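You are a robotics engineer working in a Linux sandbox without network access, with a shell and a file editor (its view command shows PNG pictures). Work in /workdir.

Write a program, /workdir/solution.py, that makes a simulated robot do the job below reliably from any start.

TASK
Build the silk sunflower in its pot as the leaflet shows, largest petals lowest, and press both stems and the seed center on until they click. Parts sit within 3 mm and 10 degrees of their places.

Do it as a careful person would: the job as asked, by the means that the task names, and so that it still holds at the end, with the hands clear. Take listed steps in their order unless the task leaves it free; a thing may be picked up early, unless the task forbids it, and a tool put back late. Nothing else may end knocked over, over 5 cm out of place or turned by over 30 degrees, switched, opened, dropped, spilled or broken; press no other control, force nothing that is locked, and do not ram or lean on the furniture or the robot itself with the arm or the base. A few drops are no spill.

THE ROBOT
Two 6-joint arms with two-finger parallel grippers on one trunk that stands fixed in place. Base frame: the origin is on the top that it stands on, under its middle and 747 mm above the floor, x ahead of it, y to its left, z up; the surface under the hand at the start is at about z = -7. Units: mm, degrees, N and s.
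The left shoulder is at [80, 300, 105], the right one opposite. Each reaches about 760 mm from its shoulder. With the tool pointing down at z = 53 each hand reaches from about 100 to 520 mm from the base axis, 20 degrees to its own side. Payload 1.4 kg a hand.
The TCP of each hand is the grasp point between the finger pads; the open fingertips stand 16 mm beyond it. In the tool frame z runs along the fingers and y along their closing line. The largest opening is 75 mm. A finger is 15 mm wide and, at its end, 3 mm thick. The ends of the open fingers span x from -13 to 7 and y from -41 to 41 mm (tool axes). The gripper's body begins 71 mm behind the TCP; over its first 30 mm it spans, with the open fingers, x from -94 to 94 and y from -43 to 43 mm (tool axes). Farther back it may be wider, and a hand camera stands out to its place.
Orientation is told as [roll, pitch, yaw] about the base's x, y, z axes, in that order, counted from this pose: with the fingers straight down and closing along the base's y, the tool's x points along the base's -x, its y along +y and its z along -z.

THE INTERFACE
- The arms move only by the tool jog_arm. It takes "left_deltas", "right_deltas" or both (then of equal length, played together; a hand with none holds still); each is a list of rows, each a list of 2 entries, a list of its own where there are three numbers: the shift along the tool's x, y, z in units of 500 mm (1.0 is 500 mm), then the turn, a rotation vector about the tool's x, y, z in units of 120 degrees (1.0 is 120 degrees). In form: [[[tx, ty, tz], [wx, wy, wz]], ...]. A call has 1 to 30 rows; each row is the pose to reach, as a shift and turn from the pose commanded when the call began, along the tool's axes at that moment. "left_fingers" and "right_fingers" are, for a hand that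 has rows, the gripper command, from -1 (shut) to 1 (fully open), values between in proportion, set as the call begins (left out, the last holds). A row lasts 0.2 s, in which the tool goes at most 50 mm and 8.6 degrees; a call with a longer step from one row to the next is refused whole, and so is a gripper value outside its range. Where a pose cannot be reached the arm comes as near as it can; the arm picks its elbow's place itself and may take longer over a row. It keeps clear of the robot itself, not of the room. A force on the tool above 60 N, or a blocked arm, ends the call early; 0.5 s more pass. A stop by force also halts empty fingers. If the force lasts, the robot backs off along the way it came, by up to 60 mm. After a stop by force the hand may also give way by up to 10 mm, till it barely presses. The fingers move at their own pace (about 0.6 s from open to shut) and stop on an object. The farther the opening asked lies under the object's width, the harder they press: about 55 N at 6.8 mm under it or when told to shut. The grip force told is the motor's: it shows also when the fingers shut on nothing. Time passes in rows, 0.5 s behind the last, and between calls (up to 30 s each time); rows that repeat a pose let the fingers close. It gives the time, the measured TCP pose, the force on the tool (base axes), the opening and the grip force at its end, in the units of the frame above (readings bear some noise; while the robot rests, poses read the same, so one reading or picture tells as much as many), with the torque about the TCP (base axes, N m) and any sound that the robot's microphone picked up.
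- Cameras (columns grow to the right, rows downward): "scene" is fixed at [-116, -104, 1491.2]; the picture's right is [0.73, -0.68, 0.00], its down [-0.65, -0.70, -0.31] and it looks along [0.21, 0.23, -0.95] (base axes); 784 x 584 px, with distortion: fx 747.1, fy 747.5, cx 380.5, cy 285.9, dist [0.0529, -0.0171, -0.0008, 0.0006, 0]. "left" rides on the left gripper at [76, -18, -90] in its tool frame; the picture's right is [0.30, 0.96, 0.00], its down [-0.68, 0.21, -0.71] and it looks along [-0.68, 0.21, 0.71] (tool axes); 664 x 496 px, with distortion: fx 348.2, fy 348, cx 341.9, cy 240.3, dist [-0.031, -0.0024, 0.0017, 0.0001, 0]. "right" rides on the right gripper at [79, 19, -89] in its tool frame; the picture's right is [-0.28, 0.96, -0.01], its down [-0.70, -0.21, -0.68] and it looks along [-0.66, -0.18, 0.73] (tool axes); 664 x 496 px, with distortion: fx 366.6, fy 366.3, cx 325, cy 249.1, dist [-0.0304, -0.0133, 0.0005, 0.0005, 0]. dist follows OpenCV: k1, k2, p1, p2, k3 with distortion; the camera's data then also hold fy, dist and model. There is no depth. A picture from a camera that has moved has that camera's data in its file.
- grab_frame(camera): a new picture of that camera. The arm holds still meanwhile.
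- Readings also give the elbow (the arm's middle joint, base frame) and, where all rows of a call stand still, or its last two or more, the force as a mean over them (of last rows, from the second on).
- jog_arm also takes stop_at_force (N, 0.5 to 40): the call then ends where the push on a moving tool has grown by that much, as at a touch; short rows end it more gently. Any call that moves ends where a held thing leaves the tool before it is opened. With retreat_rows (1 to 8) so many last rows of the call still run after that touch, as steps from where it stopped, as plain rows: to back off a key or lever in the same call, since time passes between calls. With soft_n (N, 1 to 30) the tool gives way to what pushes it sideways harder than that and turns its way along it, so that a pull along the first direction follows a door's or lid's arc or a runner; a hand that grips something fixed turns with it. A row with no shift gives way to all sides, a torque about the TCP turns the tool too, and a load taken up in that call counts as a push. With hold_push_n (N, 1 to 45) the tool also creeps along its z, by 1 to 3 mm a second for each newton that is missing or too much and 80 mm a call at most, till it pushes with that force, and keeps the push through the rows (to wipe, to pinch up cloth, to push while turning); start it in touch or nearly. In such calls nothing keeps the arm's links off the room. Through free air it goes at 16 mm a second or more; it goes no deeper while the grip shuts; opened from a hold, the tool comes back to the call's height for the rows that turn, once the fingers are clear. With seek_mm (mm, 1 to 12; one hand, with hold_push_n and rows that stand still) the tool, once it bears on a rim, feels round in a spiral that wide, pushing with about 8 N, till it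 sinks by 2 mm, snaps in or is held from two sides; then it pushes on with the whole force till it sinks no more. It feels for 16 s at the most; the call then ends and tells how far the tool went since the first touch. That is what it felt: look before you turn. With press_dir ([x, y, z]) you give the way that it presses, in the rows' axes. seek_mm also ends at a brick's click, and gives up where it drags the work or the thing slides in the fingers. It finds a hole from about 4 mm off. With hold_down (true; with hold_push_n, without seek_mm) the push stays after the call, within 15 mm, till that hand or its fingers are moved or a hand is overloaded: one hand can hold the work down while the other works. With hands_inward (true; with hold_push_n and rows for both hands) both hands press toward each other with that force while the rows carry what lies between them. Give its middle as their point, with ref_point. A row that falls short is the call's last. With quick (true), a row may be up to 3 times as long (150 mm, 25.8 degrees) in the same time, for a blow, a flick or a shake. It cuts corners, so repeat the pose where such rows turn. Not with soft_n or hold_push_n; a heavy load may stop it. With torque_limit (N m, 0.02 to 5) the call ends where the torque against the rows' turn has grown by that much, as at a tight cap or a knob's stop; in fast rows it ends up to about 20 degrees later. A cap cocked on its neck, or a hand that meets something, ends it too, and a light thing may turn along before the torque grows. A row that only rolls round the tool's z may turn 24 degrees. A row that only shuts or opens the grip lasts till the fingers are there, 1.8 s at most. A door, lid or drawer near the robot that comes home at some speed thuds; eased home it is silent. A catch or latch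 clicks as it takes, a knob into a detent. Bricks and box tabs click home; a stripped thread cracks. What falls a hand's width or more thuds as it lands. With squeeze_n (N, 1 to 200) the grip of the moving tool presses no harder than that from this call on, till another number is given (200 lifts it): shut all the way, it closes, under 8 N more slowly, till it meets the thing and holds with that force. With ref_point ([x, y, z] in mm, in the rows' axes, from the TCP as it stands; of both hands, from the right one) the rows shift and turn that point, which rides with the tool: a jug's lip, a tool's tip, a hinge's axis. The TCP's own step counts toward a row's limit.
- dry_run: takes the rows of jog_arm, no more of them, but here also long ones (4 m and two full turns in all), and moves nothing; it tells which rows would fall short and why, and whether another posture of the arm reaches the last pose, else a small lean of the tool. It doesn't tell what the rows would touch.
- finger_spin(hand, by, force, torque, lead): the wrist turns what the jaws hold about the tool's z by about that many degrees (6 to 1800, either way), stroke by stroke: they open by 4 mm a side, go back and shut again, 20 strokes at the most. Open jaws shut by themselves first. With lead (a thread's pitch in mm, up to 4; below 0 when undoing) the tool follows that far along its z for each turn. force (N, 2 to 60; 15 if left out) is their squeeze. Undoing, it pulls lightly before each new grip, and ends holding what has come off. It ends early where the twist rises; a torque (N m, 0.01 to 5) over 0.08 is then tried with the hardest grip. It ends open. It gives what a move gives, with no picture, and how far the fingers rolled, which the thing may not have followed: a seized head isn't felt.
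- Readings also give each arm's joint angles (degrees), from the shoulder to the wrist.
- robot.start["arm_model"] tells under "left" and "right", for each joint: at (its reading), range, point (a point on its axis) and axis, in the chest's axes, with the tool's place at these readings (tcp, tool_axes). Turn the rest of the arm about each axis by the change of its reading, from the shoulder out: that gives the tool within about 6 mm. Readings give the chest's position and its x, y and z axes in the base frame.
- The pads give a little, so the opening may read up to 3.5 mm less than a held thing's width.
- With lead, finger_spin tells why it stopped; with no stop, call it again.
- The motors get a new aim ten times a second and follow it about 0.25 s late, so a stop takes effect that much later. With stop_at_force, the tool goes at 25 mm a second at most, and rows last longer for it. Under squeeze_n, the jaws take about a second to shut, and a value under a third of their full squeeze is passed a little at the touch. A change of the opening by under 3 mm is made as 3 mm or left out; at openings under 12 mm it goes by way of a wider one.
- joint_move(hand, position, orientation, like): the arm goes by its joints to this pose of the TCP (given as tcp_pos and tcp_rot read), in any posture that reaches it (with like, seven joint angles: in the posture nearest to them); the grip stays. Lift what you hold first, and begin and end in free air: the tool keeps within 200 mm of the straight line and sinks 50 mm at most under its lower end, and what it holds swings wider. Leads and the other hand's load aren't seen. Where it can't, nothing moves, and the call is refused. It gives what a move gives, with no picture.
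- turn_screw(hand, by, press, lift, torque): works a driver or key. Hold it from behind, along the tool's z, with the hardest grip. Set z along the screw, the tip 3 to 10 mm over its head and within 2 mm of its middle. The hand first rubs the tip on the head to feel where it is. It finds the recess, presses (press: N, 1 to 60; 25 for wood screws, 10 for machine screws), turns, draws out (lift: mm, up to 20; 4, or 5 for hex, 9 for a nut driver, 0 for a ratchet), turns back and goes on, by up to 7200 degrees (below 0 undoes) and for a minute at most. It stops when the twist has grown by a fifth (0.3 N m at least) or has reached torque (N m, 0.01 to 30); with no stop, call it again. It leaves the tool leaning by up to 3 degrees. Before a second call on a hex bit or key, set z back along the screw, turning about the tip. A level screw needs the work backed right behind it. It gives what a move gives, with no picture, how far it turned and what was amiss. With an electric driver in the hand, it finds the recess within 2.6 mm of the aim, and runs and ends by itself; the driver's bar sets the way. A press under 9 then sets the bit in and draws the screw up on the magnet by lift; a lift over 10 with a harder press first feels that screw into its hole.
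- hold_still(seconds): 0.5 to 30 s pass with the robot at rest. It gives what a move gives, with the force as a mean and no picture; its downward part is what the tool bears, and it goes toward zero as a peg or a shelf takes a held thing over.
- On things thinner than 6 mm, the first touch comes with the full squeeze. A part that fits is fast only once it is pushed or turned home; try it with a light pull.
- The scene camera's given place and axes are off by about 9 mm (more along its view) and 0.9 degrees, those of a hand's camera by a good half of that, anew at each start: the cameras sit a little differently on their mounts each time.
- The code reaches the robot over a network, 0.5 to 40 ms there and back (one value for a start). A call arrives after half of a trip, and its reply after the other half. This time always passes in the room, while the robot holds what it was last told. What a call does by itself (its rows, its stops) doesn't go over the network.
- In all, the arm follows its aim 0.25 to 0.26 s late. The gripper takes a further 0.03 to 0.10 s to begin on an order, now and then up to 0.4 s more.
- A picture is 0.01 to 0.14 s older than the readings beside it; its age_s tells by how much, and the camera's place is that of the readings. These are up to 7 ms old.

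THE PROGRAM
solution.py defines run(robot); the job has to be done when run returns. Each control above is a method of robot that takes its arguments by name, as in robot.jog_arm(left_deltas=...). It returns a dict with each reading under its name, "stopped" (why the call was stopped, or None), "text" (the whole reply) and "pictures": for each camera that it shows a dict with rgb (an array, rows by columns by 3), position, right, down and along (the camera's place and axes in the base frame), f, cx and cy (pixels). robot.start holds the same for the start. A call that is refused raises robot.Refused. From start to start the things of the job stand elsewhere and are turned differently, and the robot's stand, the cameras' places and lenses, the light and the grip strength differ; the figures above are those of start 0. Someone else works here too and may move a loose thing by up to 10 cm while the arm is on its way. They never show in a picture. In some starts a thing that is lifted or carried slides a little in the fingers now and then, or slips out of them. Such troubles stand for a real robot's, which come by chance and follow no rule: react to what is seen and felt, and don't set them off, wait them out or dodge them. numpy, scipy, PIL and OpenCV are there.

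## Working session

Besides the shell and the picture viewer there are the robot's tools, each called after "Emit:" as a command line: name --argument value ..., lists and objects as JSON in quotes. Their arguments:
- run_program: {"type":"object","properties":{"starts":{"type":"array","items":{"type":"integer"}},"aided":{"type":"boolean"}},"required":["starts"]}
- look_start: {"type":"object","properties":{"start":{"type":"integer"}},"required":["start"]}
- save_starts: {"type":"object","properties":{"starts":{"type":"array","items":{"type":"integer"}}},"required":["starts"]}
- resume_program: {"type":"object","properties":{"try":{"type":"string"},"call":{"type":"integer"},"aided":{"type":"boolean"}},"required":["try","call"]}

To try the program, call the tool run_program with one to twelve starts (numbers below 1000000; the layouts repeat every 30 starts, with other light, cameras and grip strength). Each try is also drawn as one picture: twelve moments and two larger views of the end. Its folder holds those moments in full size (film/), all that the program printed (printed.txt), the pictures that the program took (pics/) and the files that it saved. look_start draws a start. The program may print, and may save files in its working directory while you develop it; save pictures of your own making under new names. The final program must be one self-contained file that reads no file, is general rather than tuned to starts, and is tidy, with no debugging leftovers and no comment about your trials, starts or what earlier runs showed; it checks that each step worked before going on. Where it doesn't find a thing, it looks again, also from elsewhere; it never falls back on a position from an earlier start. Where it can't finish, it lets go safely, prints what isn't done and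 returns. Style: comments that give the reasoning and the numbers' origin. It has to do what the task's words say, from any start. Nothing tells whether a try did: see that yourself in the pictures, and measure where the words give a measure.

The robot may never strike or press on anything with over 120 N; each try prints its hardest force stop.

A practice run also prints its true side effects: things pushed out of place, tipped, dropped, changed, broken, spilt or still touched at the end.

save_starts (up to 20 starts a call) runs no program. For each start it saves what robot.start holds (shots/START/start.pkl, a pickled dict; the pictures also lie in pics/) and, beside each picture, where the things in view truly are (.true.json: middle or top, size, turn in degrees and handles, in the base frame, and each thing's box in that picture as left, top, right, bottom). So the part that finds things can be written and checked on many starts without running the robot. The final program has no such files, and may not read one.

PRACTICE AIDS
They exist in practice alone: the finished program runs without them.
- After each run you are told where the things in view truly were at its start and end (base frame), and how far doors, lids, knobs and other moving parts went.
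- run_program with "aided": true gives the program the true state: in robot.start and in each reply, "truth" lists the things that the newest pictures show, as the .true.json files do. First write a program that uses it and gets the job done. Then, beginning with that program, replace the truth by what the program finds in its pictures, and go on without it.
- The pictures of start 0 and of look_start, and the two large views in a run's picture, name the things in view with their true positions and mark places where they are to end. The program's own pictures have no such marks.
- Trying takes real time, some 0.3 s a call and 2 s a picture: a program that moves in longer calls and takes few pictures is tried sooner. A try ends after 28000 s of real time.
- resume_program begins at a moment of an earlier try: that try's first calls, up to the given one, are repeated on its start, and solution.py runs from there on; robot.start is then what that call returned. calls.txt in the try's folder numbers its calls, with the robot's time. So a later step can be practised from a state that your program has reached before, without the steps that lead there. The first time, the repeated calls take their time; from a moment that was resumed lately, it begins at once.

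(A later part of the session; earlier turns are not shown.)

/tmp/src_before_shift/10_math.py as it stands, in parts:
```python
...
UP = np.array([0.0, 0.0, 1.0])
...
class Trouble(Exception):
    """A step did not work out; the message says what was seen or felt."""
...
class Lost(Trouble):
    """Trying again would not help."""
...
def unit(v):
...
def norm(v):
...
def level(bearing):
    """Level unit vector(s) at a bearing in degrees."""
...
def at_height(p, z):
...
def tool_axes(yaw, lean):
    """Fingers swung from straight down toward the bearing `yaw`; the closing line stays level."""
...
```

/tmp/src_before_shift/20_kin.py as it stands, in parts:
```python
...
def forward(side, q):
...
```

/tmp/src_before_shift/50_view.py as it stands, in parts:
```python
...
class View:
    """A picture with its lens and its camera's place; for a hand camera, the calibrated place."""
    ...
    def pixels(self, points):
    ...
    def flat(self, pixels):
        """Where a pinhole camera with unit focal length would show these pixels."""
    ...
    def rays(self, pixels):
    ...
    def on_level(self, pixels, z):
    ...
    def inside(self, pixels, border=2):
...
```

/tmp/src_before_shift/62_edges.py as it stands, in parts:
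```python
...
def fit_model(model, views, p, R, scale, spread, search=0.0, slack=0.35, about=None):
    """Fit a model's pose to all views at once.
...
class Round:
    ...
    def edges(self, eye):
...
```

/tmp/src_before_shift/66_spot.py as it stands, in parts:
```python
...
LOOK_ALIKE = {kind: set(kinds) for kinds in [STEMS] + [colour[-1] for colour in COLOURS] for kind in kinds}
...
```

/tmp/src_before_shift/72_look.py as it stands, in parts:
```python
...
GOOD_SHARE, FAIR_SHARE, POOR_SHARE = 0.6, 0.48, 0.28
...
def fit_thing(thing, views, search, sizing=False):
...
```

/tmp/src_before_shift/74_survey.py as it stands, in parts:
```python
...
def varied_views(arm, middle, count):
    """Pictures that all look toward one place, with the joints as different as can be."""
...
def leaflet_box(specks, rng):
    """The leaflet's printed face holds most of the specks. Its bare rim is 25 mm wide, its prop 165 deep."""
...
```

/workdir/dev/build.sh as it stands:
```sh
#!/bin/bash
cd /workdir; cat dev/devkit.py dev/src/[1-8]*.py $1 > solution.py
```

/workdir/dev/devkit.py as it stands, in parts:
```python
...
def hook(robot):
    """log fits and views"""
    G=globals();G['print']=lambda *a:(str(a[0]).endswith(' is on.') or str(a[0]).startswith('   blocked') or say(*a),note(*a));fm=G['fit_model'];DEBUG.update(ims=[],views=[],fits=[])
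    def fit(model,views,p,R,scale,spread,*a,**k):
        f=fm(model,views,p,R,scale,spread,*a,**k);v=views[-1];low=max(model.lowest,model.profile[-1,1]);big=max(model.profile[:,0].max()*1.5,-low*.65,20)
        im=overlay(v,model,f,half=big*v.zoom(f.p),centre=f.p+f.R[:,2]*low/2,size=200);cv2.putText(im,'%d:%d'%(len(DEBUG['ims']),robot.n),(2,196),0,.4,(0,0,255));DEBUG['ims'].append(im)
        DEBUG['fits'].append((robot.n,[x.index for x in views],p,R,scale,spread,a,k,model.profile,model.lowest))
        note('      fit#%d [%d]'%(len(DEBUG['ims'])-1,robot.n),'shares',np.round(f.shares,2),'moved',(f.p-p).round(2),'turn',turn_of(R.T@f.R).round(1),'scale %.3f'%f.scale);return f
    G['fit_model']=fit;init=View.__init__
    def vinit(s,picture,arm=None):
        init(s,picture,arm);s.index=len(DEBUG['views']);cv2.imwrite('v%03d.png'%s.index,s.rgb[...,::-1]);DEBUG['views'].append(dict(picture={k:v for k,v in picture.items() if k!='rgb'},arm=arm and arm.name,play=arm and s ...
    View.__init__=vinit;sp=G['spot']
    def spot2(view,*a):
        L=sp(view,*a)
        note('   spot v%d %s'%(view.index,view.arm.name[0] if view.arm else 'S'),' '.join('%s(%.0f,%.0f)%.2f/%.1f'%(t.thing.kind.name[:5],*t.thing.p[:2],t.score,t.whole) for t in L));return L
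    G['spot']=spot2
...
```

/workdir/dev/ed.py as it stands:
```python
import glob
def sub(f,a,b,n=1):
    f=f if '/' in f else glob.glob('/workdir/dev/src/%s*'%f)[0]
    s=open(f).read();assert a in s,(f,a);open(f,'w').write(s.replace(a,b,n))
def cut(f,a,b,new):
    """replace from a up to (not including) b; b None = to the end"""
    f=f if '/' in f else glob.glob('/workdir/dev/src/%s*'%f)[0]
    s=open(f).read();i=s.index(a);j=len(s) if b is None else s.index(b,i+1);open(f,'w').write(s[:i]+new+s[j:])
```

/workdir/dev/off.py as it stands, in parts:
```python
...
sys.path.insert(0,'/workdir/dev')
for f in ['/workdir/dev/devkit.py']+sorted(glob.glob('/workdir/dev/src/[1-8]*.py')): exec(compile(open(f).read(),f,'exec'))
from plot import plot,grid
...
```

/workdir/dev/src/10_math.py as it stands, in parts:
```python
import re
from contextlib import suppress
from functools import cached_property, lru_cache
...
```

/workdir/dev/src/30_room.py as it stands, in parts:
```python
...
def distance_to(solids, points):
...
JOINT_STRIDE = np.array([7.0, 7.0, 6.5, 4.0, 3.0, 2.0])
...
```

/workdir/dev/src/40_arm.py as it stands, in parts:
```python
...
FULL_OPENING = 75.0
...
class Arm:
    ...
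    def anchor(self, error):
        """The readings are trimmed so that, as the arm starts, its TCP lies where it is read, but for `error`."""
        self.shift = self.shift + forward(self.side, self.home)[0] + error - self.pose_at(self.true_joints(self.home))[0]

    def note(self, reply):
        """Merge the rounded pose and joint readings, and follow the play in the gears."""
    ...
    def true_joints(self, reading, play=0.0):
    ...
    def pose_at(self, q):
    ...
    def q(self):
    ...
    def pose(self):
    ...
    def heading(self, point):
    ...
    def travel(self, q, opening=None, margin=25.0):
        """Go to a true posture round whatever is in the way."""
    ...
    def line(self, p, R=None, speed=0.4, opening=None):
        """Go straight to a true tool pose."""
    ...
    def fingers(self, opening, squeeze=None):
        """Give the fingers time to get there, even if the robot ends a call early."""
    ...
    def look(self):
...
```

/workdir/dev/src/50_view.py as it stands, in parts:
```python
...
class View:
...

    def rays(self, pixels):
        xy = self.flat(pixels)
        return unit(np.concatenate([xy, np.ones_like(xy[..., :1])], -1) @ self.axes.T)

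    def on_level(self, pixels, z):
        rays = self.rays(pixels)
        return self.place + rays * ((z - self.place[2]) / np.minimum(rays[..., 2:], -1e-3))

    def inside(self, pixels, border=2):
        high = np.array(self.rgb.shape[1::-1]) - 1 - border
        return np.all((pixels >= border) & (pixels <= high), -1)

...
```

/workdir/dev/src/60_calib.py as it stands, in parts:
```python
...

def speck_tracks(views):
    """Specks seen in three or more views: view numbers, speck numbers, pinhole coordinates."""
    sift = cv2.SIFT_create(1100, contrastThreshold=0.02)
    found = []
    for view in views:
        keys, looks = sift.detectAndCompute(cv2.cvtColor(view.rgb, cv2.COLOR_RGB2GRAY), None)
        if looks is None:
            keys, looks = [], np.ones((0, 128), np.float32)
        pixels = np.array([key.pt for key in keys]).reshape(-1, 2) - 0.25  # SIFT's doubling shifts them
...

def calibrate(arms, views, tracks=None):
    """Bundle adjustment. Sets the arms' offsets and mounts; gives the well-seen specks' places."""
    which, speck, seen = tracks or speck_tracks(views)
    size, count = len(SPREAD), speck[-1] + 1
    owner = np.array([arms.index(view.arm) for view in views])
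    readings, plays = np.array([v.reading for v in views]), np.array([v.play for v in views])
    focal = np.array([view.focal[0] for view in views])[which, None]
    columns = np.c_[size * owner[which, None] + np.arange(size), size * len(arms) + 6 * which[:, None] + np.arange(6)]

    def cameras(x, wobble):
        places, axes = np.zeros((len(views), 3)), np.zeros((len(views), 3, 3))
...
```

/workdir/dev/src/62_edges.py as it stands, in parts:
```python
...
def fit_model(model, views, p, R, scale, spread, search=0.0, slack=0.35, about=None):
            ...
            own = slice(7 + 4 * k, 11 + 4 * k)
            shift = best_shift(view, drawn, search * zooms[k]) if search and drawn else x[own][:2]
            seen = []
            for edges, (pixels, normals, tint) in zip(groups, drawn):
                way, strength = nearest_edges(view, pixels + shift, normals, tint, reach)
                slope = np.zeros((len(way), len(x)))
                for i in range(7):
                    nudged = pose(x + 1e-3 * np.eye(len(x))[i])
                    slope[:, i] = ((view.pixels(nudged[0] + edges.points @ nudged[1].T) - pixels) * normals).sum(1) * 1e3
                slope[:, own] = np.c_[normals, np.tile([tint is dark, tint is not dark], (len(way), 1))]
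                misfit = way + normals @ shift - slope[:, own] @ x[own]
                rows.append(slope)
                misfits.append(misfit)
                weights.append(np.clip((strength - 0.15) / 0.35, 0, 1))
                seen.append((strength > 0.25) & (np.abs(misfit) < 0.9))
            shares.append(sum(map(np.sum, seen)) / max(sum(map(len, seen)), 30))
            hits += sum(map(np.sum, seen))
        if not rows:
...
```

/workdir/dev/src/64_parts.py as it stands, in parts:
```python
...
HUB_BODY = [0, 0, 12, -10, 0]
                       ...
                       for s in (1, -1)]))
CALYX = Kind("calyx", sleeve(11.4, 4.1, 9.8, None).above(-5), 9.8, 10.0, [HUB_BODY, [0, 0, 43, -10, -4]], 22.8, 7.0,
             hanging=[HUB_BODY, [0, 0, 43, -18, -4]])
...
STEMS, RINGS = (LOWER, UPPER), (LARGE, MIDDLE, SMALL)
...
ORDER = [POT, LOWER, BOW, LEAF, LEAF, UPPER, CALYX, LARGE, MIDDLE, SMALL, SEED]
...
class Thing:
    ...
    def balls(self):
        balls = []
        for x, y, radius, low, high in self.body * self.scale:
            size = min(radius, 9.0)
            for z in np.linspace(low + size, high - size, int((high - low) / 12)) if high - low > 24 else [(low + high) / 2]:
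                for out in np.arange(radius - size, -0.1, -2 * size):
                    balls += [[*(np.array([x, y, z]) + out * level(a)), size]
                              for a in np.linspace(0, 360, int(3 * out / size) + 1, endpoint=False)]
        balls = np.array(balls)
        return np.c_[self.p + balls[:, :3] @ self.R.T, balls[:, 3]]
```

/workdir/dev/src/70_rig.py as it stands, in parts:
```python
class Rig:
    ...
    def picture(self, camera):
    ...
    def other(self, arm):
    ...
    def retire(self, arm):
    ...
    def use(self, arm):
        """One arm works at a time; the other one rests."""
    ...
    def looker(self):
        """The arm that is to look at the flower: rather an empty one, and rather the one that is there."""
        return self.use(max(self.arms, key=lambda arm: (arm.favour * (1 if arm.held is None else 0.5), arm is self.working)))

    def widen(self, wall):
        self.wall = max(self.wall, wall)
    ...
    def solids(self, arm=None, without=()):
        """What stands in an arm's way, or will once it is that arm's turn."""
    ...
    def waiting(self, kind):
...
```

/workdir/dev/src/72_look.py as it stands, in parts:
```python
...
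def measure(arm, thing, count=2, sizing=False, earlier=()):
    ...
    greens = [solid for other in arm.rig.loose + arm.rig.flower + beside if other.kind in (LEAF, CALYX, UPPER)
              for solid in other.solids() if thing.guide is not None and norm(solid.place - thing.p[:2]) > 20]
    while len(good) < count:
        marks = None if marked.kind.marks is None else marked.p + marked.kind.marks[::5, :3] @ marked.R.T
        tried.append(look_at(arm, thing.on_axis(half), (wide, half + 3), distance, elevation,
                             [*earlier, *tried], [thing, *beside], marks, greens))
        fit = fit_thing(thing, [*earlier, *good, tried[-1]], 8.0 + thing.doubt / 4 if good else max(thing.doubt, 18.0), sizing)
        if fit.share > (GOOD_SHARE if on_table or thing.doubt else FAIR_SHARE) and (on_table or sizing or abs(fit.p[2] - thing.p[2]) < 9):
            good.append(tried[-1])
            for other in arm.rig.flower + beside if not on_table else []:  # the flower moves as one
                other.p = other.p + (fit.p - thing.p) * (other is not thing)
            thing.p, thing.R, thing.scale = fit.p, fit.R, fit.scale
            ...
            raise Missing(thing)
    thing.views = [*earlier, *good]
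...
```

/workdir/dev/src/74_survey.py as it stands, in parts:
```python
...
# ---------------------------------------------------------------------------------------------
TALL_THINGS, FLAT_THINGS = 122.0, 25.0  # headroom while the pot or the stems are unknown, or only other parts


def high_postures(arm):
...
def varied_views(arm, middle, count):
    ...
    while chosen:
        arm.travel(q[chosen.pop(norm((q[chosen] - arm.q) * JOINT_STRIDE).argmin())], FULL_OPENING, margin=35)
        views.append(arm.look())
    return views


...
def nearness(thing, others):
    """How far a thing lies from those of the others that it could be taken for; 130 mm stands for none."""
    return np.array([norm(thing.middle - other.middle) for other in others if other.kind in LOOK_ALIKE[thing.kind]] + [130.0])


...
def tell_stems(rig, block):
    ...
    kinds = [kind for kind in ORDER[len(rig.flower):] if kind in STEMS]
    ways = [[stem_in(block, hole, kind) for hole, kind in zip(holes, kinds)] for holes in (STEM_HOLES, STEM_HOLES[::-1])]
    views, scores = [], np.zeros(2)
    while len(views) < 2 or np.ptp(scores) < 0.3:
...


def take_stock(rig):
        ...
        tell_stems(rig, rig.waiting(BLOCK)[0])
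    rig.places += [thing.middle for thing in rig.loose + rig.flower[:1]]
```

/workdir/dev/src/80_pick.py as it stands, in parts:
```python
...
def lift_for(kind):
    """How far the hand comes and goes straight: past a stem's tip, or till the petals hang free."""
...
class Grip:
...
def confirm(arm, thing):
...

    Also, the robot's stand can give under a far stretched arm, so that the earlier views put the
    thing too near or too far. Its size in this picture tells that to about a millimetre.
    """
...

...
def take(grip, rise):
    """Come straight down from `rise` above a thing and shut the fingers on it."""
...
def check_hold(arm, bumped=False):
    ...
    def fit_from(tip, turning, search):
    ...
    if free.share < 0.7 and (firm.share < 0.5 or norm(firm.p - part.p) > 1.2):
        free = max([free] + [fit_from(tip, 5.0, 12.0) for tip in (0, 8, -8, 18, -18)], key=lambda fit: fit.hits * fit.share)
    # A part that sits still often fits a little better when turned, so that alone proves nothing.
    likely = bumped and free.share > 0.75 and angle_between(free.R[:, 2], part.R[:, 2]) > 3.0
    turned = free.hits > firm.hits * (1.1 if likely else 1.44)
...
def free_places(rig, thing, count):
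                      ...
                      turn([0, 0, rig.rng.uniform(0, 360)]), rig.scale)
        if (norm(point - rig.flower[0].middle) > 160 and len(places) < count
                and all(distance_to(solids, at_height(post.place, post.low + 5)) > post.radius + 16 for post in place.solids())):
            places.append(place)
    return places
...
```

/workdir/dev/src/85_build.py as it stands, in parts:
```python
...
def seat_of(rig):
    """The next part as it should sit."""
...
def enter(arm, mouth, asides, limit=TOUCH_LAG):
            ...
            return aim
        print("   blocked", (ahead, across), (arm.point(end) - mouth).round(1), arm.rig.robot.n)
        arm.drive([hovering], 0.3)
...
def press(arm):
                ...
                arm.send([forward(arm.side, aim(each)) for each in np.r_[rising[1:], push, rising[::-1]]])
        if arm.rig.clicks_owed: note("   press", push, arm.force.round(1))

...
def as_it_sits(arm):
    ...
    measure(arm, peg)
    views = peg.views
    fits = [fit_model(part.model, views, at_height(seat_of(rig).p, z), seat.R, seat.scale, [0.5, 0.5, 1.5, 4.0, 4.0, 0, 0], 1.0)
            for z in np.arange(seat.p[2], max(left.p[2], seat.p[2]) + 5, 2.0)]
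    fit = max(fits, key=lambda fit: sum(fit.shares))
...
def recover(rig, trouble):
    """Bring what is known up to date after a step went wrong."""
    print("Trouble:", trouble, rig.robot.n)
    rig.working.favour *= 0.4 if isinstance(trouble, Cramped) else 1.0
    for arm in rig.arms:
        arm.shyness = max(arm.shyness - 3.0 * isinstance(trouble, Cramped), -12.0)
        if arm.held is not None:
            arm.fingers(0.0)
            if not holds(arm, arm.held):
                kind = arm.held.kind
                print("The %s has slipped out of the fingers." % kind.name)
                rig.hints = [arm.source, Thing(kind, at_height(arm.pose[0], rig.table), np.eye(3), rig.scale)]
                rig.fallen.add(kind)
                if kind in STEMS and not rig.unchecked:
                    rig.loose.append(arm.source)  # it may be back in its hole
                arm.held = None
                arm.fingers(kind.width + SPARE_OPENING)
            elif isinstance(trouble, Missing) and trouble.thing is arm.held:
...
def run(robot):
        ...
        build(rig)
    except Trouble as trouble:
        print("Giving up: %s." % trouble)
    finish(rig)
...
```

```bash
cd /workdir && cat > /tmp/e.py <<'EOF'
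from ed import *
sub('64','9.8, 10.0, [HUB_BODY, [0, 0, 43, -10, -4]], 22.8, 7.0,','9.8, 10.0, [HUB_BODY, [0, 0, 43, -10, -4]], 22.8, 8.0,')
sub('60','def calibrate(arms, views, tracks=None):','def calibrate(arms, views):')
sub('60','tracks or speck_tracks(views)','speck_tracks(views)')
sub('85','print("Trouble:", trouble, rig.robot.n)','print("Trouble: %s." % trouble)\n    note("   at", rig.robot.n)')
sub('85','print("   blocked"','note("   blocked"')
sub('85','        if arm.rig.clicks_owed: note("   press", push, arm.force.round(1))','        note("   press", push, arm.force.round(1)) if arm.rig.clicks_owed else None')
sub('74','''        arm.travel(q[chosen.pop(norm((q[chosen] - arm.q) * JOINT_STRIDE).argmin())], FULL_OPENING, margin=35)
        views.append(arm.look())
''','''        nearest = chosen.pop(norm((q[chosen] - arm.q) * JOINT_STRIDE).argmin())
        with suppress(Trouble):  # one picture fewer does no harm
            arm.travel(q[nearest], FULL_OPENING, margin=35)
            views.append(arm.look())
''')
cut('74','''    for arm in rig.arms:
        p, _ = arm.pose''','''            break
        except Trouble as trouble''','''    for arm in rig.arms:
        p, _ = arm.pose
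        with suppress(Trouble):  # back from the leaflet; an arm that stops short goes on from there
            arm.line(p - 60 * level(arm.heading(p)) + 50 * UP, tool_axes(arm.heading(p), 10))
            rig.retire(arm)
    views = []
    for count in (16, 10, 10):
        try:
            for arm in rig.arms:
                scenes.append(View(rig.picture("scene")))
                views += varied_views(rig.use(arm), LEAFLET_SIDE, count)
            rig.fixed["leaflet"] = leaflet_box(calibrate(rig.arms, views), rig.rng)
''')
sub('74','''or only other parts
''','''or only other parts
LEAFLET_SIDE = np.array([570.0, -70.0, 120.0])  # across the table, where a leaflet stands to be read
''')
sub('74','''    rig.places += [''','''    if not rig.waiting(ORDER[len(rig.flower)]):
        raise Lost("the %s has fallen over" % ORDER[len(rig.flower)].name)
    rig.places += [''')
sub('80','''    Also, the robot's stand can give under a far stretched arm, so that the earlier views put the
    thing too near or too far. Its size in this picture tells that to about a millimetre.''','''    Also, the views of a far stretched arm can put the thing too near or too far. Its size in this
    picture tells that to about a millimetre.''')
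sub('10','import re\n','''"""Builds the silk sunflower: lower stem, bow, two leaves, upper stem, calyx, three petal rings, seed center.

The arms first calibrate themselves on what their cameras see, then look the table over. For each
part one hand measures part and peg with its own camera, grips the part, sees how it sits in the
fingers, threads it on while feeling for a touch, presses it until it clicks where it should, and
looks at how it sits. When a step fails, what is known is brought up to date and it is tried again.

Units are mm, degrees and newtons. A pose is a place p and a matrix R whose columns are its axes.
"""
import re
''')
EOF
PYTHONPATH=dev python3 /tmp/e.py
cat > dev/final.py <<'EOF'
"""src without the development lines -> argv[1]; lists long lines and unused names"""
import glob,re,sys,ast,collections
s=''.join(open(f).read() for f in sorted(glob.glob('/workdir/dev/src/[1-8]*.py')))
s=''.join(l for l in s.splitlines(True) if not l.strip().startswith(('note(','DEBUG.update')))
s=re.sub(r'\n{4,}','\n\n\n',s).rstrip()+'\n';open(sys.argv[1],'w').write(s)
for i,l in enumerate(s.split('\n'),1):
    if len(l)>120: print(i,len(l),l.strip()[:70])
T=ast.parse(s);used=collections.Counter();made=set()
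for n in ast.walk(T):
    if isinstance(n,ast.Name): used.update([n.id]) if isinstance(n.ctx,ast.Load) else made.add(n.id)
    elif isinstance(n,ast.Attribute): used.update([n.attr]) if isinstance(n.ctx,ast.Load) else made.add(n.attr)
    elif isinstance(n,(ast.FunctionDef,ast.ClassDef)): made.add(n.name)
    elif isinstance(n,ast.arg): made.add(n.arg)
    elif isinstance(n,ast.alias): made.add(n.asname or n.name)
    elif isinstance(n,ast.ExceptHandler) and n.name: made.add(n.name)
import builtins
print('unused',sorted(m for m in made if not used[m]))
print('undefined',sorted({n.id for n in ast.walk(T) if isinstance(n,ast.Name)}-made-set(dir(builtins))),len(s.split('\n')),'lines')
EOF
python3 dev/final.py /tmp/final.py
```

```text
374 121 self.shift = self.shift + forward(self.side, self.home)[0] + error - s
944 121 slope[:, i] = ((view.pixels(nudged[0] + edges.points @ nudged[1].T) - 
1137 125 for z in np.linspace(low + size, high - size, int((high - low) / 12)) 
1325 125 return self.use(max(self.arms, key=lambda arm: (arm.favour * (1 if arm
1470 127 fit = fit_thing(thing, [*earlier, *good, tried[-1]], 8.0 + thing.doubt
1471 138 if fit.share > (GOOD_SHARE if on_table or thing.doubt else FAIR_SHARE)
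1628 126 return np.array([norm(thing.middle - other.middle) for other in others
1707 121 ways = [[stem_in(block, hole, kind) for hole, kind in zip(holes, kinds
1889 124 free = max([free] + [fit_from(tip, 5.0, 12.0) for tip in (0, 8, -8, 18
1945 129 and all(distance_to(solids, at_height(post.place, post.low + 5)) > pos
2182 128 fits = [fit_model(part.model, views, at_height(seat_of(rig).p, z), sea
unused ['_', 'on_level']
undefined [] 2362 lines
```

```bash
cd /workdir && cat > /tmp/e.py <<'EOF'
from ed import *
sub('40','''        self.shift = self.shift + forward(self.side, self.home)[0] + error - self.pose_at(self.true_joints(self.home))[0]
''','''        read, reckoned = forward(self.side, self.home)[0], self.pose_at(self.true_joints(self.home))[0]
        self.shift = self.shift + read + error - reckoned
''')
sub('62','''                    slope[:, i] = ((view.pixels(nudged[0] + edges.points @ nudged[1].T) - pixels) * normals).sum(1) * 1e3
''','''                    moved = view.pixels(nudged[0] + edges.points @ nudged[1].T) - pixels
                    slope[:, i] = (moved * normals).sum(1) * 1e3
''')
sub('64','''            for z in np.linspace(low + size, high - size, int((high - low) / 12)) if high - low > 24 else [(low + high) / 2]:
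''','''            layers = np.linspace(low + size, high - size, int((high - low) / 12))
            for z in layers if high - low > 24 else [(low + high) / 2]:
''')
sub('70','''        return self.use(max(self.arms, key=lambda arm: (arm.favour * (1 if arm.held is None else 0.5), arm is self.working)))
''','''        return self.use(max(self.arms, key=lambda arm: (arm.favour * (1 if arm.held is None else 0.5),
                                                        arm is self.working)))
''')
cut('72','        fit = fit_thing(thing, [*earlier, *good','            good.append(tried[-1])','''        reach = 8.0 + thing.doubt / 4 if good else max(thing.doubt, 18.0)
        fit = fit_thing(thing, [*earlier, *good, tried[-1]], reach, sizing)
        at_its_height = on_table or sizing or abs(fit.p[2] - thing.p[2]) < 9
        if fit.share > (GOOD_SHARE if on_table or thing.doubt else FAIR_SHARE) and at_its_height:
''')
sub('74','''    return np.array([norm(thing.middle - other.middle) for other in others if other.kind in LOOK_ALIKE[thing.kind]] + [130.0])
''','''    alike = [other for other in others if other.kind in LOOK_ALIKE[thing.kind]]
    return np.array([norm(thing.middle - other.middle) for other in alike] + [130.0])
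''')
sub('74','''for hole, kind in zip(holes, kinds)] for holes in''','''for hole, kind in zip(holes, kinds)]
            for holes in''')
sub('80','''        free = max([free] + [fit_from(tip, 5.0, 12.0) for tip in (0, 8, -8, 18, -18)], key=lambda fit: fit.hits * fit.share)
''','''        free = max([free] + [fit_from(tip, 5.0, 12.0) for tip in (0, 8, -8, 18, -18)],
                   key=lambda fit: fit.hits * fit.share)
''')
cut('80','        if (norm(point - rig.flower[0].middle) > 160','            places.append(place)','''        if len(places) < count and norm(point - rig.flower[0].middle) > 160 and all(
                distance_to(solids, at_height(post.place, post.low + 5)) > post.radius + 16 for post in place.solids()):
''')
cut('85','    views = peg.views\n','            for z in np.arange(seat','''    views, spread = peg.views, [0.5, 0.5, 1.5, 4.0, 4.0, 0, 0]
    fits = [fit_model(part.model, views, at_height(seat_of(rig).p, z), seat.R, seat.scale, spread, 1.0)
''')
cut('50','    def on_level(','    def inside(','')
EOF
PYTHONPATH=dev python3 /tmp/e.py; python3 dev/final.py /tmp/final.py; grep -n "\.rays(" dev/src/*.py
```

```text
unused ['_']
undefined [] 2367 lines
```

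```bash
cd /workdir && cat > /tmp/e.py <<'EOF'
from ed import *
cut('50','    def rays(','    def inside(','')
EOF
PYTHONPATH=dev python3 /tmp/e.py; cat >> dev/off.py <<'EOF'
def _rays(s,px):
    xy=s.flat(px);return unit(np.concatenate([xy,np.ones_like(xy[...,:1])],-1)@s.axes.T)
View.rays=_rays
EOF
cat > dev/e10.py <<'EOF'
# test of the recovery code: the test harness opens the fingers just after a part was lifted
_pick=pick;DROPPED=set()
def pick(grip):
    arm,thing,kind=grip.arm,grip.thing,grip.thing.kind
    r=np.random.default_rng([int(abs(arm.rig.arms[0].home.sum())*1000),len(arm.rig.flower)])
    if kind in DROPPED or r.random()>(.15 if kind in STEMS else .4): return _pick(grip)
    DROPPED.add(kind);take(grip,lift_for(kind));arm.rig.loose.remove(thing);arm.source,arm.tries=thing,0
    h=r.uniform(15,28) if kind in STEMS else r.uniform(20,60)
    with suppress(Trouble): arm.line(arm.pose[0]+h*UP)
    arm.fingers(arm.width+6);arm.fingers(0.0);print('TEST DROP %s from %.0f at %d'%(kind.name,h,arm.rig.robot.n))
    raise Trouble('test')
EOF
cat dev/e10.py dev/e9.py > /tmp/e910.py; dev/build.sh /tmp/e910.py; python3 dev/final.py /tmp/final.py; python3 -c "import solution"
```

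```text
unused ['_']
undefined [] 2363 lines
```

Emit:
run_program --starts '[77,78,80,82,83,84,86,89,90,92]' --aided true

```text
start 77: the program ran to its end; ended at 1686 s after 1259 calls; force stops 1, the hardest at 60 N; side effects: none; picture: runs/040_start77/film.png
truly, at the start (base frame, mm): weighted cream planter middle [324.0, 226.0, 25.0], turned 72.0 degrees; red bow collar middle [359.0, -162.0, 0.0], turned 16.0 degrees; silk leaf middle [180.0, 237.0, 0.0], turned 69.0 degrees; silk leaf middle [232.0, -9.0, 0.0], turned -68.0 degrees; green calyx middle [71.0, 472.0, -3.0], turned 108.0 degrees; large petal ring middle [395.0, 425.0, -2.0], turned -82.0 degrees; middle petal ring middle [356.0, 646.0, -1.0], turned -176.0 degrees; small petal ring middle [530.0, 575.0, -3.0], turned 1.0 degrees; long lower stem middle [311.0, 117.0, 45.0], turned -140.0 degrees; thick upper stem middle [376.0, 120.0, 42.0], turned 10.0 degrees; brown seed center middle [273.0, -220.0, 3.0], turned -81.0 degrees; stem block middle [343.0, 119.0, 10.0], turned -87.0 degrees; leaflet middle [562.0, 69.0, 119.0], turned -95.0 degrees
truly, at the end (base frame, mm): weighted cream planter middle [335.0, 224.0, 25.0], turned 73.0 degrees; red bow collar middle [329.0, 209.0, 71.0], turned -25.0 degrees; silk leaf middle [301.0, 242.0, 98.0], turned 152.0 degrees; silk leaf middle [373.0, 212.0, 86.0], turned -16.0 degrees; large petal ring middle [336.0, 225.0, 144.0], turned -121.0 degrees; middle petal ring middle [336.0, 224.0, 157.0], turned 92.0 degrees; small petal ring middle [336.0, 223.0, 176.0], turned -47.0 degrees; brown seed center middle [336.0, 224.0, 193.0], turned -30.0 degrees
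TEST DROP lower stem from 16 at 139
Trouble: test.
The lower stem has slid in the fingers.
TEST DROP bow from 23 at 219
Trouble: test.
The bow has slipped out of the fingers.
The bow has slid in the fingers.
TEST DROP upper stem from 23 at 481
The upper stem has slid in the fingers.
The upper stem has slid in the fingers.
Trouble: the upper stem does not go on.
Trouble: a pose is out of the left arm's reach.
Trouble: a pose is out of the left arm's reach.
   [728] ['stopped in row 1 (left hand): the force on the tool passed its limit at 60 N (the readings are from after the stop); the commanded pose is now the measured one
TEST DROP calyx from 36 at 732
The calyx has slipped out of the fingers.
TEST DROP large petal ring from 36 at 822
TEST DROP middle petal ring from 48 at 900
The middle petal ring has slipped out of the fingers.
Trouble: the middle petal ring is not where it was.
The middle petal ring has slid in the fingers.
The middle petal ring sits 6 mm too high.
TEST DROP small petal ring from 21 at 1054
The small petal ring has slipped out of the fingers.
TEST DROP seed center from 28 at 1170
The seed center has slipped out of the fingers.
The sunflower is built; all three clicks were heard.
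TRUE BOW 47/16/0 LEA 74/38/5/177 LEA 62/40/0/9 LAR 121/1/0 MID 135/1/2 SMA 154/1/1 SEE 171/1/1 cpu 128 mem 326

start 78: the program ran to its end; ended at 1561 s after 1098 calls; force stops 0; side effects: none; picture: runs/040_start78/film.png
truly, at the start (base frame, mm): weighted cream planter middle [274.0, 163.0, 30.0], turned 54.0 degrees; red bow collar middle [399.0, -64.0, 4.0], turned 128.0 degrees; silk leaf middle [189.0, 55.0, 4.0], turned -96.0 degrees; silk leaf middle [276.0, -198.0, 4.0], turned 125.0 degrees; green calyx middle [572.0, 349.0, 0.0], turned -77.0 degrees; large petal ring middle [258.0, 339.0, 1.0], turned -121.0 degrees; middle petal ring middle [110.0, 626.0, 2.0], turned -81.0 degrees; small petal ring middle [442.0, 508.0, 1.0], turned 130.0 degrees; long lower stem middle [272.0, 49.0, 50.0], turned -72.0 degrees; thick upper stem middle [341.0, 47.0, 48.0], turned 67.0 degrees; brown seed center middle [161.0, -224.0, 6.0], turned -97.0 degrees; stem block middle [307.0, 48.0, 13.0], turned -92.0 degrees; leaflet middle [595.0, -31.0, 119.0], turned -80.0 degrees
truly, at the end (base frame, mm): weighted cream planter middle [285.0, 150.0, 30.0], turned 54.0 degrees; red bow collar middle [268.0, 147.0, 78.0], turned -80.0 degrees; silk leaf middle [298.0, 111.0, 93.0], turned -71.0 degrees; silk leaf middle [276.0, 190.0, 107.0], turned 103.0 degrees; large petal ring middle [284.0, 151.0, 154.0], turned 153.0 degrees; middle petal ring middle [285.0, 150.0, 168.0], turned 168.0 degrees; small petal ring middle [285.0, 150.0, 188.0], turned 70.0 degrees; brown seed center middle [285.0, 150.0, 206.0], turned 9.0 degrees
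Trouble: the right arm has no grip on the bow.
Setting the bow down elsewhere, for a better grip.
The bow has slid in the fingers.
TEST DROP leaf from 28 at 459
Trouble: test.
The leaf has slipped out of the fingers.
TEST DROP calyx from 35 at 684
Trouble: test.
The calyx has slipped out of the fingers.
The calyx has slid in the fingers.
TEST DROP large petal ring from 47 at 784
The large petal ring has slipped out of the fingers.
TEST DROP seed center from 55 at 1020
The seed center has slipped out of the fingers.
The sunflower is built; all three clicks were heard.
TRUE BOW 47/17/0 LEA 62/41/0/9 LEA 75/41/4/-177 LAR 122/1/0 MID 135/0/2 SMA 155/0/0 SEE 173/0/0 cpu 117 mem 344

start 80: the program ran to its end; ended at 2044 s after 767 calls; force stops 0; side effects: none; picture: runs/040_start80/film.png
truly, at the start (base frame, mm): weighted cream planter middle [184.0, 193.0, 27.0], turned -13.0 degrees; red bow collar middle [363.0, -260.0, 1.0], turned -18.0 degrees; silk leaf middle [128.0, -36.0, 1.0], turned -76.0 degrees; silk leaf middle [356.0, -47.0, 1.0], turned 135.0 degrees; green calyx middle [649.0, 456.0, -3.0], turned 94.0 degrees; large petal ring middle [222.0, 338.0, -1.0], turned -102.0 degrees; middle petal ring middle [481.0, 517.0, -1.0], turned -163.0 degrees; small petal ring middle [445.0, 268.0, -2.0], turned 44.0 degrees; thick upper stem middle [363.0, 102.0, 44.0], turned 46.0 degrees; brown seed center middle [155.0, 66.0, 3.0], turned -59.0 degrees; stem block middle [336.0, 122.0, 10.0], turned -126.0 degrees; leaflet middle [569.0, -63.0, 130.0], turned -81.0 degrees
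truly, at the end (base frame, mm): weighted cream planter middle [184.0, 193.0, 27.0], turned -13.0 degrees; red bow collar middle [363.0, -260.0, 1.0], turned -18.0 degrees; silk leaf middle [125.0, -30.0, 1.0], turned -78.0 degrees; silk leaf middle [356.0, -47.0, 1.0], turned 135.0 degrees; green calyx middle [649.0, 456.0, -3.0], turned 94.0 degrees; large petal ring middle [222.0, 338.0, -1.0], turned -102.0 degrees; middle petal ring middle [481.0, 517.0, -1.0], turned -163.0 degrees; small petal ring middle [445.0, 268.0, -2.0], turned 44.0 degrees; long lower stem middle [211.0, -132.0, 1.0], turned -34.0 degrees; thick upper stem middle [362.0, 102.0, 44.0], turned 46.0 degrees; brown seed center middle [155.0, 66.0, 3.0], turned -59.0 degrees; stem block middle [334.0, 122.0, 10.0], turned -125.0 degrees
TEST DROP lower stem from 24 at 133
Trouble: test.
The lower stem has slid in the fingers.
Trouble: a pose is out of the right arm's reach.
Trouble: a pose is out of the right arm's reach.
Trouble: the lower stem is not where it was.
Trouble: the lower stem is not where it was.
Giving up: not found: stem block.
Not done: the lower stem is not on; the bow is not on; the leaf is not on; the leaf is not on; the upper stem is not on; the calyx is not on; the large petal ring is not 
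TRUE BOW -25/487/0 LEA -25/231/0/-60 LEA -25/295/0/153 CAL -29/534/0 LAR -27/150/0 MID -27/440/0 SMA -28/272/0 LOW -25/326/94 UPP 17/200/0 SEE -24/130/0 cpu 530 mem 321

start 82: the program ran to its end; ended at 1441 s after 1120 calls; force stops 0; side effects: none; picture: runs/040_start82/film.png
truly, at the start (base frame, mm): weighted cream planter middle [319.0, 160.0, 31.0], turned 37.0 degrees; red bow collar middle [376.0, -322.0, 5.0], turned 68.0 degrees; silk leaf middle [253.0, -202.0, 5.0], turned 144.0 degrees; silk leaf middle [375.0, -141.0, 5.0], turned 90.0 degrees; green calyx middle [458.0, 331.0, 1.0], turned -70.0 degrees; large petal ring middle [299.0, 302.0, 2.0], turned -52.0 degrees; middle petal ring middle [169.0, 510.0, 3.0], turned 166.0 degrees; small petal ring middle [292.0, 699.0, 2.0], turned -64.0 degrees; long lower stem middle [322.0, 11.0, 52.0], turned -130.0 degrees; thick upper stem middle [389.0, 27.0, 49.0], turned 165.0 degrees; brown seed center middle [142.0, -33.0, 7.0], turned -126.0 degrees; leaflet middle [590.0, -81.0, 120.0], turned -106.0 degrees; stem block middle [356.0, 19.0, 14.0], turned -76.0 degrees
truly, at the end (base frame, mm): weighted cream planter middle [323.0, 158.0, 31.0], turned 37.0 degrees; red bow collar middle [310.0, 169.0, 80.0], turned -133.0 degrees; silk leaf middle [301.0, 124.0, 95.0], turned -122.0 degrees; silk leaf middle [351.0, 189.0, 109.0], turned 47.0 degrees; large petal ring middle [323.0, 158.0, 156.0], turned -101.0 degrees; middle petal ring middle [323.0, 158.0, 170.0], turned 53.0 degrees; small petal ring middle [323.0, 158.0, 191.0], turned -155.0 degrees; brown seed center middle [323.0, 158.0, 209.0], turned -79.0 degrees
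TEST DROP lower stem from 16 at 139
Trouble: test.
The lower stem has slid in the fingers.
TEST DROP calyx from 58 at 673
Trouble: test.
The calyx has slipped out of the fingers.
TEST DROP large petal ring from 54 at 762
The large petal ring has slipped out of the fingers.
TEST DROP middle petal ring from 58 at 868
The middle petal ring has slipped out of the fingers.
TEST DROP small petal ring from 27 at 966
The small petal ring has slipped out of the fingers.
The sunflower is built; all three clicks were heard.
TRUE BOW 47/17/0 LEA 62/40/0/11 LEA 75/42/4/-180 CAL 122/0/0 LAR 120/0/0 MID 134/0/1 SMA 154/0/0 LOW 53/0/0 SEE 171/0/0 cpu 113 mem 304

start 83: the program ran to its end; ended at 1274 s after 984 calls; force stops 0; side effects: none; picture: runs/040_start83/film.png
truly, at the start (base frame, mm): weighted cream planter middle [302.0, 201.0, 28.0], turned 151.0 degrees; red bow collar middle [392.0, -179.0, 2.0], turned -123.0 degrees; silk leaf middle [284.0, -156.0, 2.0], turned 60.0 degrees; silk leaf middle [263.0, -53.0, 2.0], turned 153.0 degrees; green calyx middle [620.0, 427.0, -1.0], turned 42.0 degrees; large petal ring middle [236.0, 415.0, 0.0], turned -57.0 degrees; middle petal ring middle [27.0, 507.0, 1.0], turned 138.0 degrees; small petal ring middle [355.0, 691.0, 0.0], turned -170.0 degrees; long lower stem middle [185.0, 89.0, 47.0], turned -76.0 degrees; thick upper stem middle [249.0, 103.0, 45.0], turned -127.0 degrees; brown seed center middle [403.0, 68.0, 5.0], turned 63.0 degrees; stem block middle [217.0, 96.0, 12.0], turned -77.0 degrees; leaflet middle [590.0, 30.0, 136.0], turned -93.0 degrees
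truly, at the end (base frame, mm): weighted cream planter middle [306.0, 204.0, 28.0], turned 152.0 degrees; red bow collar middle [291.0, 201.0, 74.0], turned -80.0 degrees; silk leaf middle [300.0, 243.0, 102.0], turned 100.0 degrees; silk leaf middle [320.0, 167.0, 89.0], turned -69.0 degrees; large petal ring middle [306.0, 204.0, 148.0], turned -138.0 degrees; middle petal ring middle [306.0, 204.0, 162.0], turned 56.0 degrees; small petal ring middle [306.0, 204.0, 181.0], turned 118.0 degrees; brown seed center middle [306.0, 204.0, 197.0], turned 51.0 degrees
The bow has slid in the fingers.
TEST DROP leaf from 55 at 387
Trouble: test.
The leaf has slipped out of the fingers.
The calyx has slid in the fingers.
TEST DROP middle petal ring from 27 at 772
Trouble: test.
The middle petal ring has slipped out of the fingers.
The sunflower is built; all three clicks were heard.
TRUE BOW 46/15/0 LEA 75/39/4/-180 LEA 62/40/0/11 LAR 121/0/0 MID 135/0/1 SMA 155/0/0 SEE 171/0/0 cpu 99 mem 324

start 84: the program ran to its end; ended at 1508 s after 1233 calls; force stops 0; side effects: none; picture: runs/040_start84/film.png
truly, at the start (base frame, mm): weighted cream planter middle [263.0, -206.0, 26.0], turned 26.0 degrees; red bow collar middle [187.0, -576.0, 0.0], turned -45.0 degrees; silk leaf middle [283.0, -429.0, 0.0], turned -25.0 degrees; silk leaf middle [434.0, -478.0, 0.0], turned -98.0 degrees; green calyx middle [492.0, -87.0, -4.0], turned 72.0 degrees; large petal ring middle [325.0, 8.0, -3.0], turned -100.0 degrees; middle petal ring middle [573.0, 84.0, -2.0], turned -95.0 degrees; small petal ring middle [64.0, -132.0, -3.0], turned 38.0 degrees; long lower stem middle [306.0, -308.0, 47.0], turned 26.0 degrees; thick upper stem middle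 [375.0, -308.0, 45.0], turned 127.0 degrees; brown seed center middle [366.0, -658.0, 2.0], turned -9.0 degrees; stem block middle [340.0, -308.0, 10.0], turned -90.0 degrees
truly, at the end (base frame, mm): weighted cream planter middle [286.0, -198.0, 26.0], turned 26.0 degrees; red bow collar middle [302.0, -195.0, 75.0], turned 97.0 degrees; silk leaf middle [273.0, -159.0, 91.0], turned 108.0 degrees; silk leaf middle [292.0, -239.0, 105.0], turned -82.0 degrees; large petal ring middle [286.0, -197.0, 152.0], turned -125.0 degrees; middle petal ring middle [286.0, -198.0, 166.0], turned -113.0 degrees; small petal ring middle [286.0, -197.0, 187.0], turned 34.0 degrees; brown seed center middle [286.0, -198.0, 205.0], turned 68.0 degrees
TEST DROP lower stem from 18 at 123
Trouble: test.
The lower stem has slid in the fingers.
Setting the small petal ring down elsewhere, for a better grip.
TEST DROP leaf from 26 at 325
Trouble: test.
The leaf has slipped out of the fingers.
TEST DROP calyx from 43 at 614
The calyx has slipped out of the fingers.
TEST DROP middle petal ring from 37 at 845
The middle petal ring has slipped out of the fingers.
Trouble: the middle petal ring is not where it was.
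The middle petal ring has slid in the fingers.
TEST DROP small petal ring from 31 at 1081
The small petal ring has slipped out of the fingers.
The sunflower is built; all three clicks were heard.
TRUE BOW 47/16/0 LEA 62/41/0/11 LEA 76/41/4/-179 LAR 121/1/0 MID 135/0/1 SMA 155/1/0 SEE 172/0/0 cpu 121 mem 290

start 86: the program ran to its end; ended at 764 s after 340 calls; force stops 0; side effects: none; picture: runs/040_start86/film.png
truly, at the start (base frame, mm): weighted cream planter middle [118.0, -110.0, 29.0], turned 142.0 degrees; red bow collar middle [162.0, -391.0, 3.0], turned 172.0 degrees; silk leaf middle [257.0, -522.0, 3.0], turned 170.0 degrees; silk leaf middle [314.0, -281.0, 3.0], turned 106.0 degrees; green calyx middle [561.0, 19.0, 0.0], turned 47.0 degrees; large petal ring middle [343.0, 156.0, 1.0], turned -90.0 degrees; middle petal ring middle [522.0, 333.0, 2.0], turned -17.0 degrees; small petal ring middle [121.0, 20.0, 1.0], turned 6.0 degrees; long lower stem middle [236.0, -144.0, 49.0], turned 23.0 degrees; thick upper stem middle [302.0, -136.0, 46.0], turned 57.0 degrees; brown seed center middle [379.0, -406.0, 6.0], turned 23.0 degrees; leaflet middle [585.0, -279.0, 125.0], turned -77.0 degrees; stem block middle [269.0, -140.0, 13.0], turned -83.0 degrees
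truly, at the end (base frame, mm): weighted cream planter middle [118.0, -109.0, 29.0], turned 142.0 degrees; red bow collar middle [150.0, -365.0, 3.0], turned -174.0 degrees; silk leaf middle [257.0, -522.0, 3.0], turned 170.0 degrees; silk leaf middle [314.0, -281.0, 3.0], turned 106.0 degrees; green calyx middle [561.0, 19.0, 0.0], turned 47.0 degrees; large petal ring middle [343.0, 156.0, 1.0], turned -90.0 degrees; middle petal ring middle [522.0, 333.0, 2.0], turned -17.0 degrees; small petal ring middle [121.0, 20.0, 1.0], turned 6.0 degrees; long lower stem middle [118.0, -109.0, 82.0], turned 106.0 degrees; thick upper stem middle [302.0, -136.0, 46.0], turned 57.0 degrees; brown seed center middle [379.0, -406.0, 6.0], turned 23.0 degrees
TEST DROP bow from 43 at 219
Trouble: test.
The bow has slipped out of the fingers.
Trouble: no way to take the bow.
   [244] ["right hand out of reach, approached as far as the arm can: row 3 (row 3: the arm would meet the robot's body; short by 5.0 mm and 2.0 degrees)"]
Trouble: the right arm fell short (out of reach).
Trouble: no way to take the bow.
Trouble: the right arm has no grip on the bow.
   [265] ["right hand out of reach, approached as far as the arm can: row 2 (row 2: the arm would meet the robot's body; short by 3.0 mm and 1.0 degrees)"]
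Trouble: the right arm fell short (out of reach).
Setting the bow down elsewhere, for a better grip.
Trouble: the right arm has no grip on the bow.
Setting the bow down elsewhere, for a better grip.
Giving up: the bow cannot be put on.
Not done: the bow is not on; the leaf is not on; the leaf is not on; the upper stem is not on; the calyx is not on; the large petal ring is not on; the middle petal ring 
TRUE BOW -26/258/0 LEA -26/436/0/-16 LEA -26/261/0/-80 CAL -29/461/0 LAR -28/348/0 MID -27/599/0 SMA -28/129/0 LOW 53/0/0 UPP 17/186/0 SEE -23/395/0 cpu 141 mem 293

start 89: the program ran to its end; ended at 1450 s after 1125 calls; force stops 0; side effects: none; picture: runs/040_start89/film.png
truly, at the start (base frame, mm): weighted cream planter middle [334.0, 105.0, 26.0], turned 7.0 degrees; red bow collar middle [395.0, -128.0, 0.0], turned 79.0 degrees; silk leaf middle [155.0, 6.0, 0.0], turned -118.0 degrees; silk leaf middle [174.0, -228.0, 0.0], turned -66.0 degrees; green calyx middle [582.0, 227.0, -4.0], turned 61.0 degrees; large petal ring middle [406.0, 319.0, -2.0], turned -103.0 degrees; middle petal ring middle [133.0, 467.0, -1.0], turned 97.0 degrees; small petal ring middle [403.0, 576.0, -2.0], turned 21.0 degrees; long lower stem middle [328.0, -5.0, 47.0], turned 116.0 degrees; thick upper stem middle [394.0, 10.0, 44.0], turned 167.0 degrees; brown seed center middle [251.0, -183.0, 3.0], turned -121.0 degrees; leaflet middle [576.0, -134.0, 121.0], turned -92.0 degrees; stem block middle [361.0, 2.0, 10.0], turned -77.0 degrees
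truly, at the end (base frame, mm): weighted cream planter middle [347.0, 98.0, 26.0], turned 7.0 degrees; red bow collar middle [345.0, 114.0, 74.0], turned -171.0 degrees; silk leaf middle [308.0, 87.0, 90.0], turned -164.0 degrees; silk leaf middle [388.0, 103.0, 103.0], turned 7.0 degrees; large petal ring middle [347.0, 98.0, 150.0], turned -135.0 degrees; middle petal ring middle [347.0, 99.0, 164.0], turned 77.0 degrees; small petal ring middle [347.0, 98.0, 184.0], turned -50.0 degrees; brown seed center middle [347.0, 98.0, 202.0], turned -84.0 degrees
TEST DROP bow from 41 at 233
Trouble: test.
The bow has slipped out of the fingers.
Setting the bow down elsewhere, for a better grip.
TEST DROP leaf from 41 at 395
Trouble: test.
The leaf has slipped out of the fingers.
TEST DROP large petal ring from 32 at 771
The large petal ring has slipped out of the fingers.
TEST DROP middle petal ring from 51 at 898
The middle petal ring has slipped out of the fingers.
The sunflower is built; all three clicks were heard.
TRUE BOW 47/16/0 LEA 63/41/0/7 LEA 75/41/4/178 CAL 125/0/0 LAR 122/0/0 MID 135/1/1 SMA 155/0/0 LOW 53/0/0 UPP 132/0/0 SEE 173/0/0 cpu 116 mem 289

start 90: the program ran to its end; ended at 1405 s after 1006 calls; force stops 0; side effects: none; picture: runs/040_start90/film.png
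truly, at the start (base frame, mm): weighted cream planter middle [311.0, 184.0, 25.0], turned 102.0 degrees; red bow collar middle [172.0, 135.0, 0.0], turned 174.0 degrees; silk leaf middle [395.0, 7.0, 0.0], turned 168.0 degrees; silk leaf middle [254.0, -167.0, 0.0], turned 46.0 degrees; green calyx middle [607.0, 273.0, -3.0], turned -117.0 degrees; large petal ring middle [272.0, 389.0, -2.0], turned -112.0 degrees; middle petal ring middle [49.0, 658.0, -1.0], turned -124.0 degrees; small petal ring middle [460.0, 552.0, -3.0], turned 92.0 degrees; brown seed center middle [385.0, -263.0, 2.0], turned -175.0 degrees; stem block middle [313.0, 81.0, 9.0], turned -79.0 degrees; leaflet middle [601.0, -70.0, 119.0], turned -81.0 degrees
truly, at the end (base frame, mm): weighted cream planter middle [327.0, 183.0, 25.0], turned 101.0 degrees; red bow collar middle [322.0, 169.0, 71.0], turned -20.0 degrees; silk leaf middle [365.0, 175.0, 85.0], turned -12.0 degrees; large petal ring middle [326.0, 184.0, 144.0], turned 172.0 degrees; middle petal ring middle [327.0, 184.0, 157.0], turned 118.0 degrees; small petal ring middle [327.0, 184.0, 176.0], turned 44.0 degrees; thick upper stem middle [327.0, 183.0, 153.0], turned 130.0 degrees
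TEST DROP bow from 38 at 231
Trouble: test.
The bow has slipped out of the fingers.
TEST DROP leaf from 43 at 342
Trouble: test.
The leaf has slipped out of the fingers.
TEST DROP large petal ring from 49 at 668
The large petal ring has slipped out of the fingers.
TEST DROP middle petal ring from 60 at 781
The middle petal ring has slipped out of the fingers.
The sunflower is built; all three clicks were heard.
TRUE BOW 47/15/0 LEA 62/39/0/8 LAR 123/1/0 MID 136/1/1 SMA 156/1/0 UPP 132/0/0 SEE 172/0/0 cpu 131 mem 317

start 92: the program ran to its end; ended at 1524 s after 1037 calls; force stops 0; side effects: none; picture: runs/040_start92/film.png
truly, at the start (base frame, mm): weighted cream planter middle [228.0, 43.0, 25.0], turned -175.0 degrees; red bow collar middle [251.0, -258.0, -2.0], turned 46.0 degrees; silk leaf middle [358.0, -356.0, -2.0], turned -13.0 degrees; silk leaf middle [403.0, -158.0, -2.0], turned -79.0 degrees; green calyx middle [600.0, 417.0, -5.0], turned -99.0 degrees; large petal ring middle [354.0, 253.0, -3.0], turned -85.0 degrees; middle petal ring middle [36.0, 129.0, -3.0], turned -54.0 degrees; small petal ring middle [263.0, 425.0, -4.0], turned 97.0 degrees; long lower stem middle [364.0, 48.0, 45.0], turned -121.0 degrees; thick upper stem middle [428.0, 24.0, 43.0], turned -17.0 degrees; brown seed center middle [98.0, -55.0, 1.0], turned -100.0 degrees; leaflet middle [561.0, -238.0, 113.0], turned -81.0 degrees; stem block middle [396.0, 36.0, 8.0], turned -110.0 degrees
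truly, at the end (base frame, mm): weighted cream planter middle [231.0, 37.0, 25.0], turned -175.0 degrees; red bow collar middle [226.0, 22.0, 73.0], turned -20.0 degrees; silk leaf middle [192.0, 51.0, 102.0], turned 161.0 degrees; silk leaf middle [272.0, 31.0, 89.0], turned -9.0 degrees; large petal ring middle [231.0, 37.0, 150.0], turned -136.0 degrees; middle petal ring middle [231.0, 37.0, 164.0], turned 61.0 degrees; small petal ring middle [231.0, 37.0, 184.0], turned -6.0 degrees; thick upper stem middle [231.0, 37.0, 160.0], turned -39.0 degrees; brown seed center middle [231.0, 37.0, 202.0], turned -162.0 degrees
TEST DROP bow from 57 at 216
Trouble: test.
The bow has slipped out of the fingers.
Trouble: the bow is not where it was.
Trouble: no way to take the bow.
Trouble: no way to take the bow.
Setting the bow down elsewhere, for a better grip.
Trouble: the left arm has no grip on the bow.
Setting the bow down elsewhere, for a better grip.
The bow has slid in the fingers.
TEST DROP leaf from 54 at 400
Trouble: test.
The leaf has slipped out of the fingers.
TEST DROP seed center from 51 at 959
The seed center has slipped out of the fingers.
The sunflower is built; all three clicks were heard.
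TRUE BOW 47/16/0 LEA 75/41/4/-179 LEA 62/41/0/11 LAR 121/0/0 MID 135/0/0 SMA 154/0/0 LOW 52/0/0 UPP 131/0/0 SEE 172/0/0 cpu 167 mem 297
```

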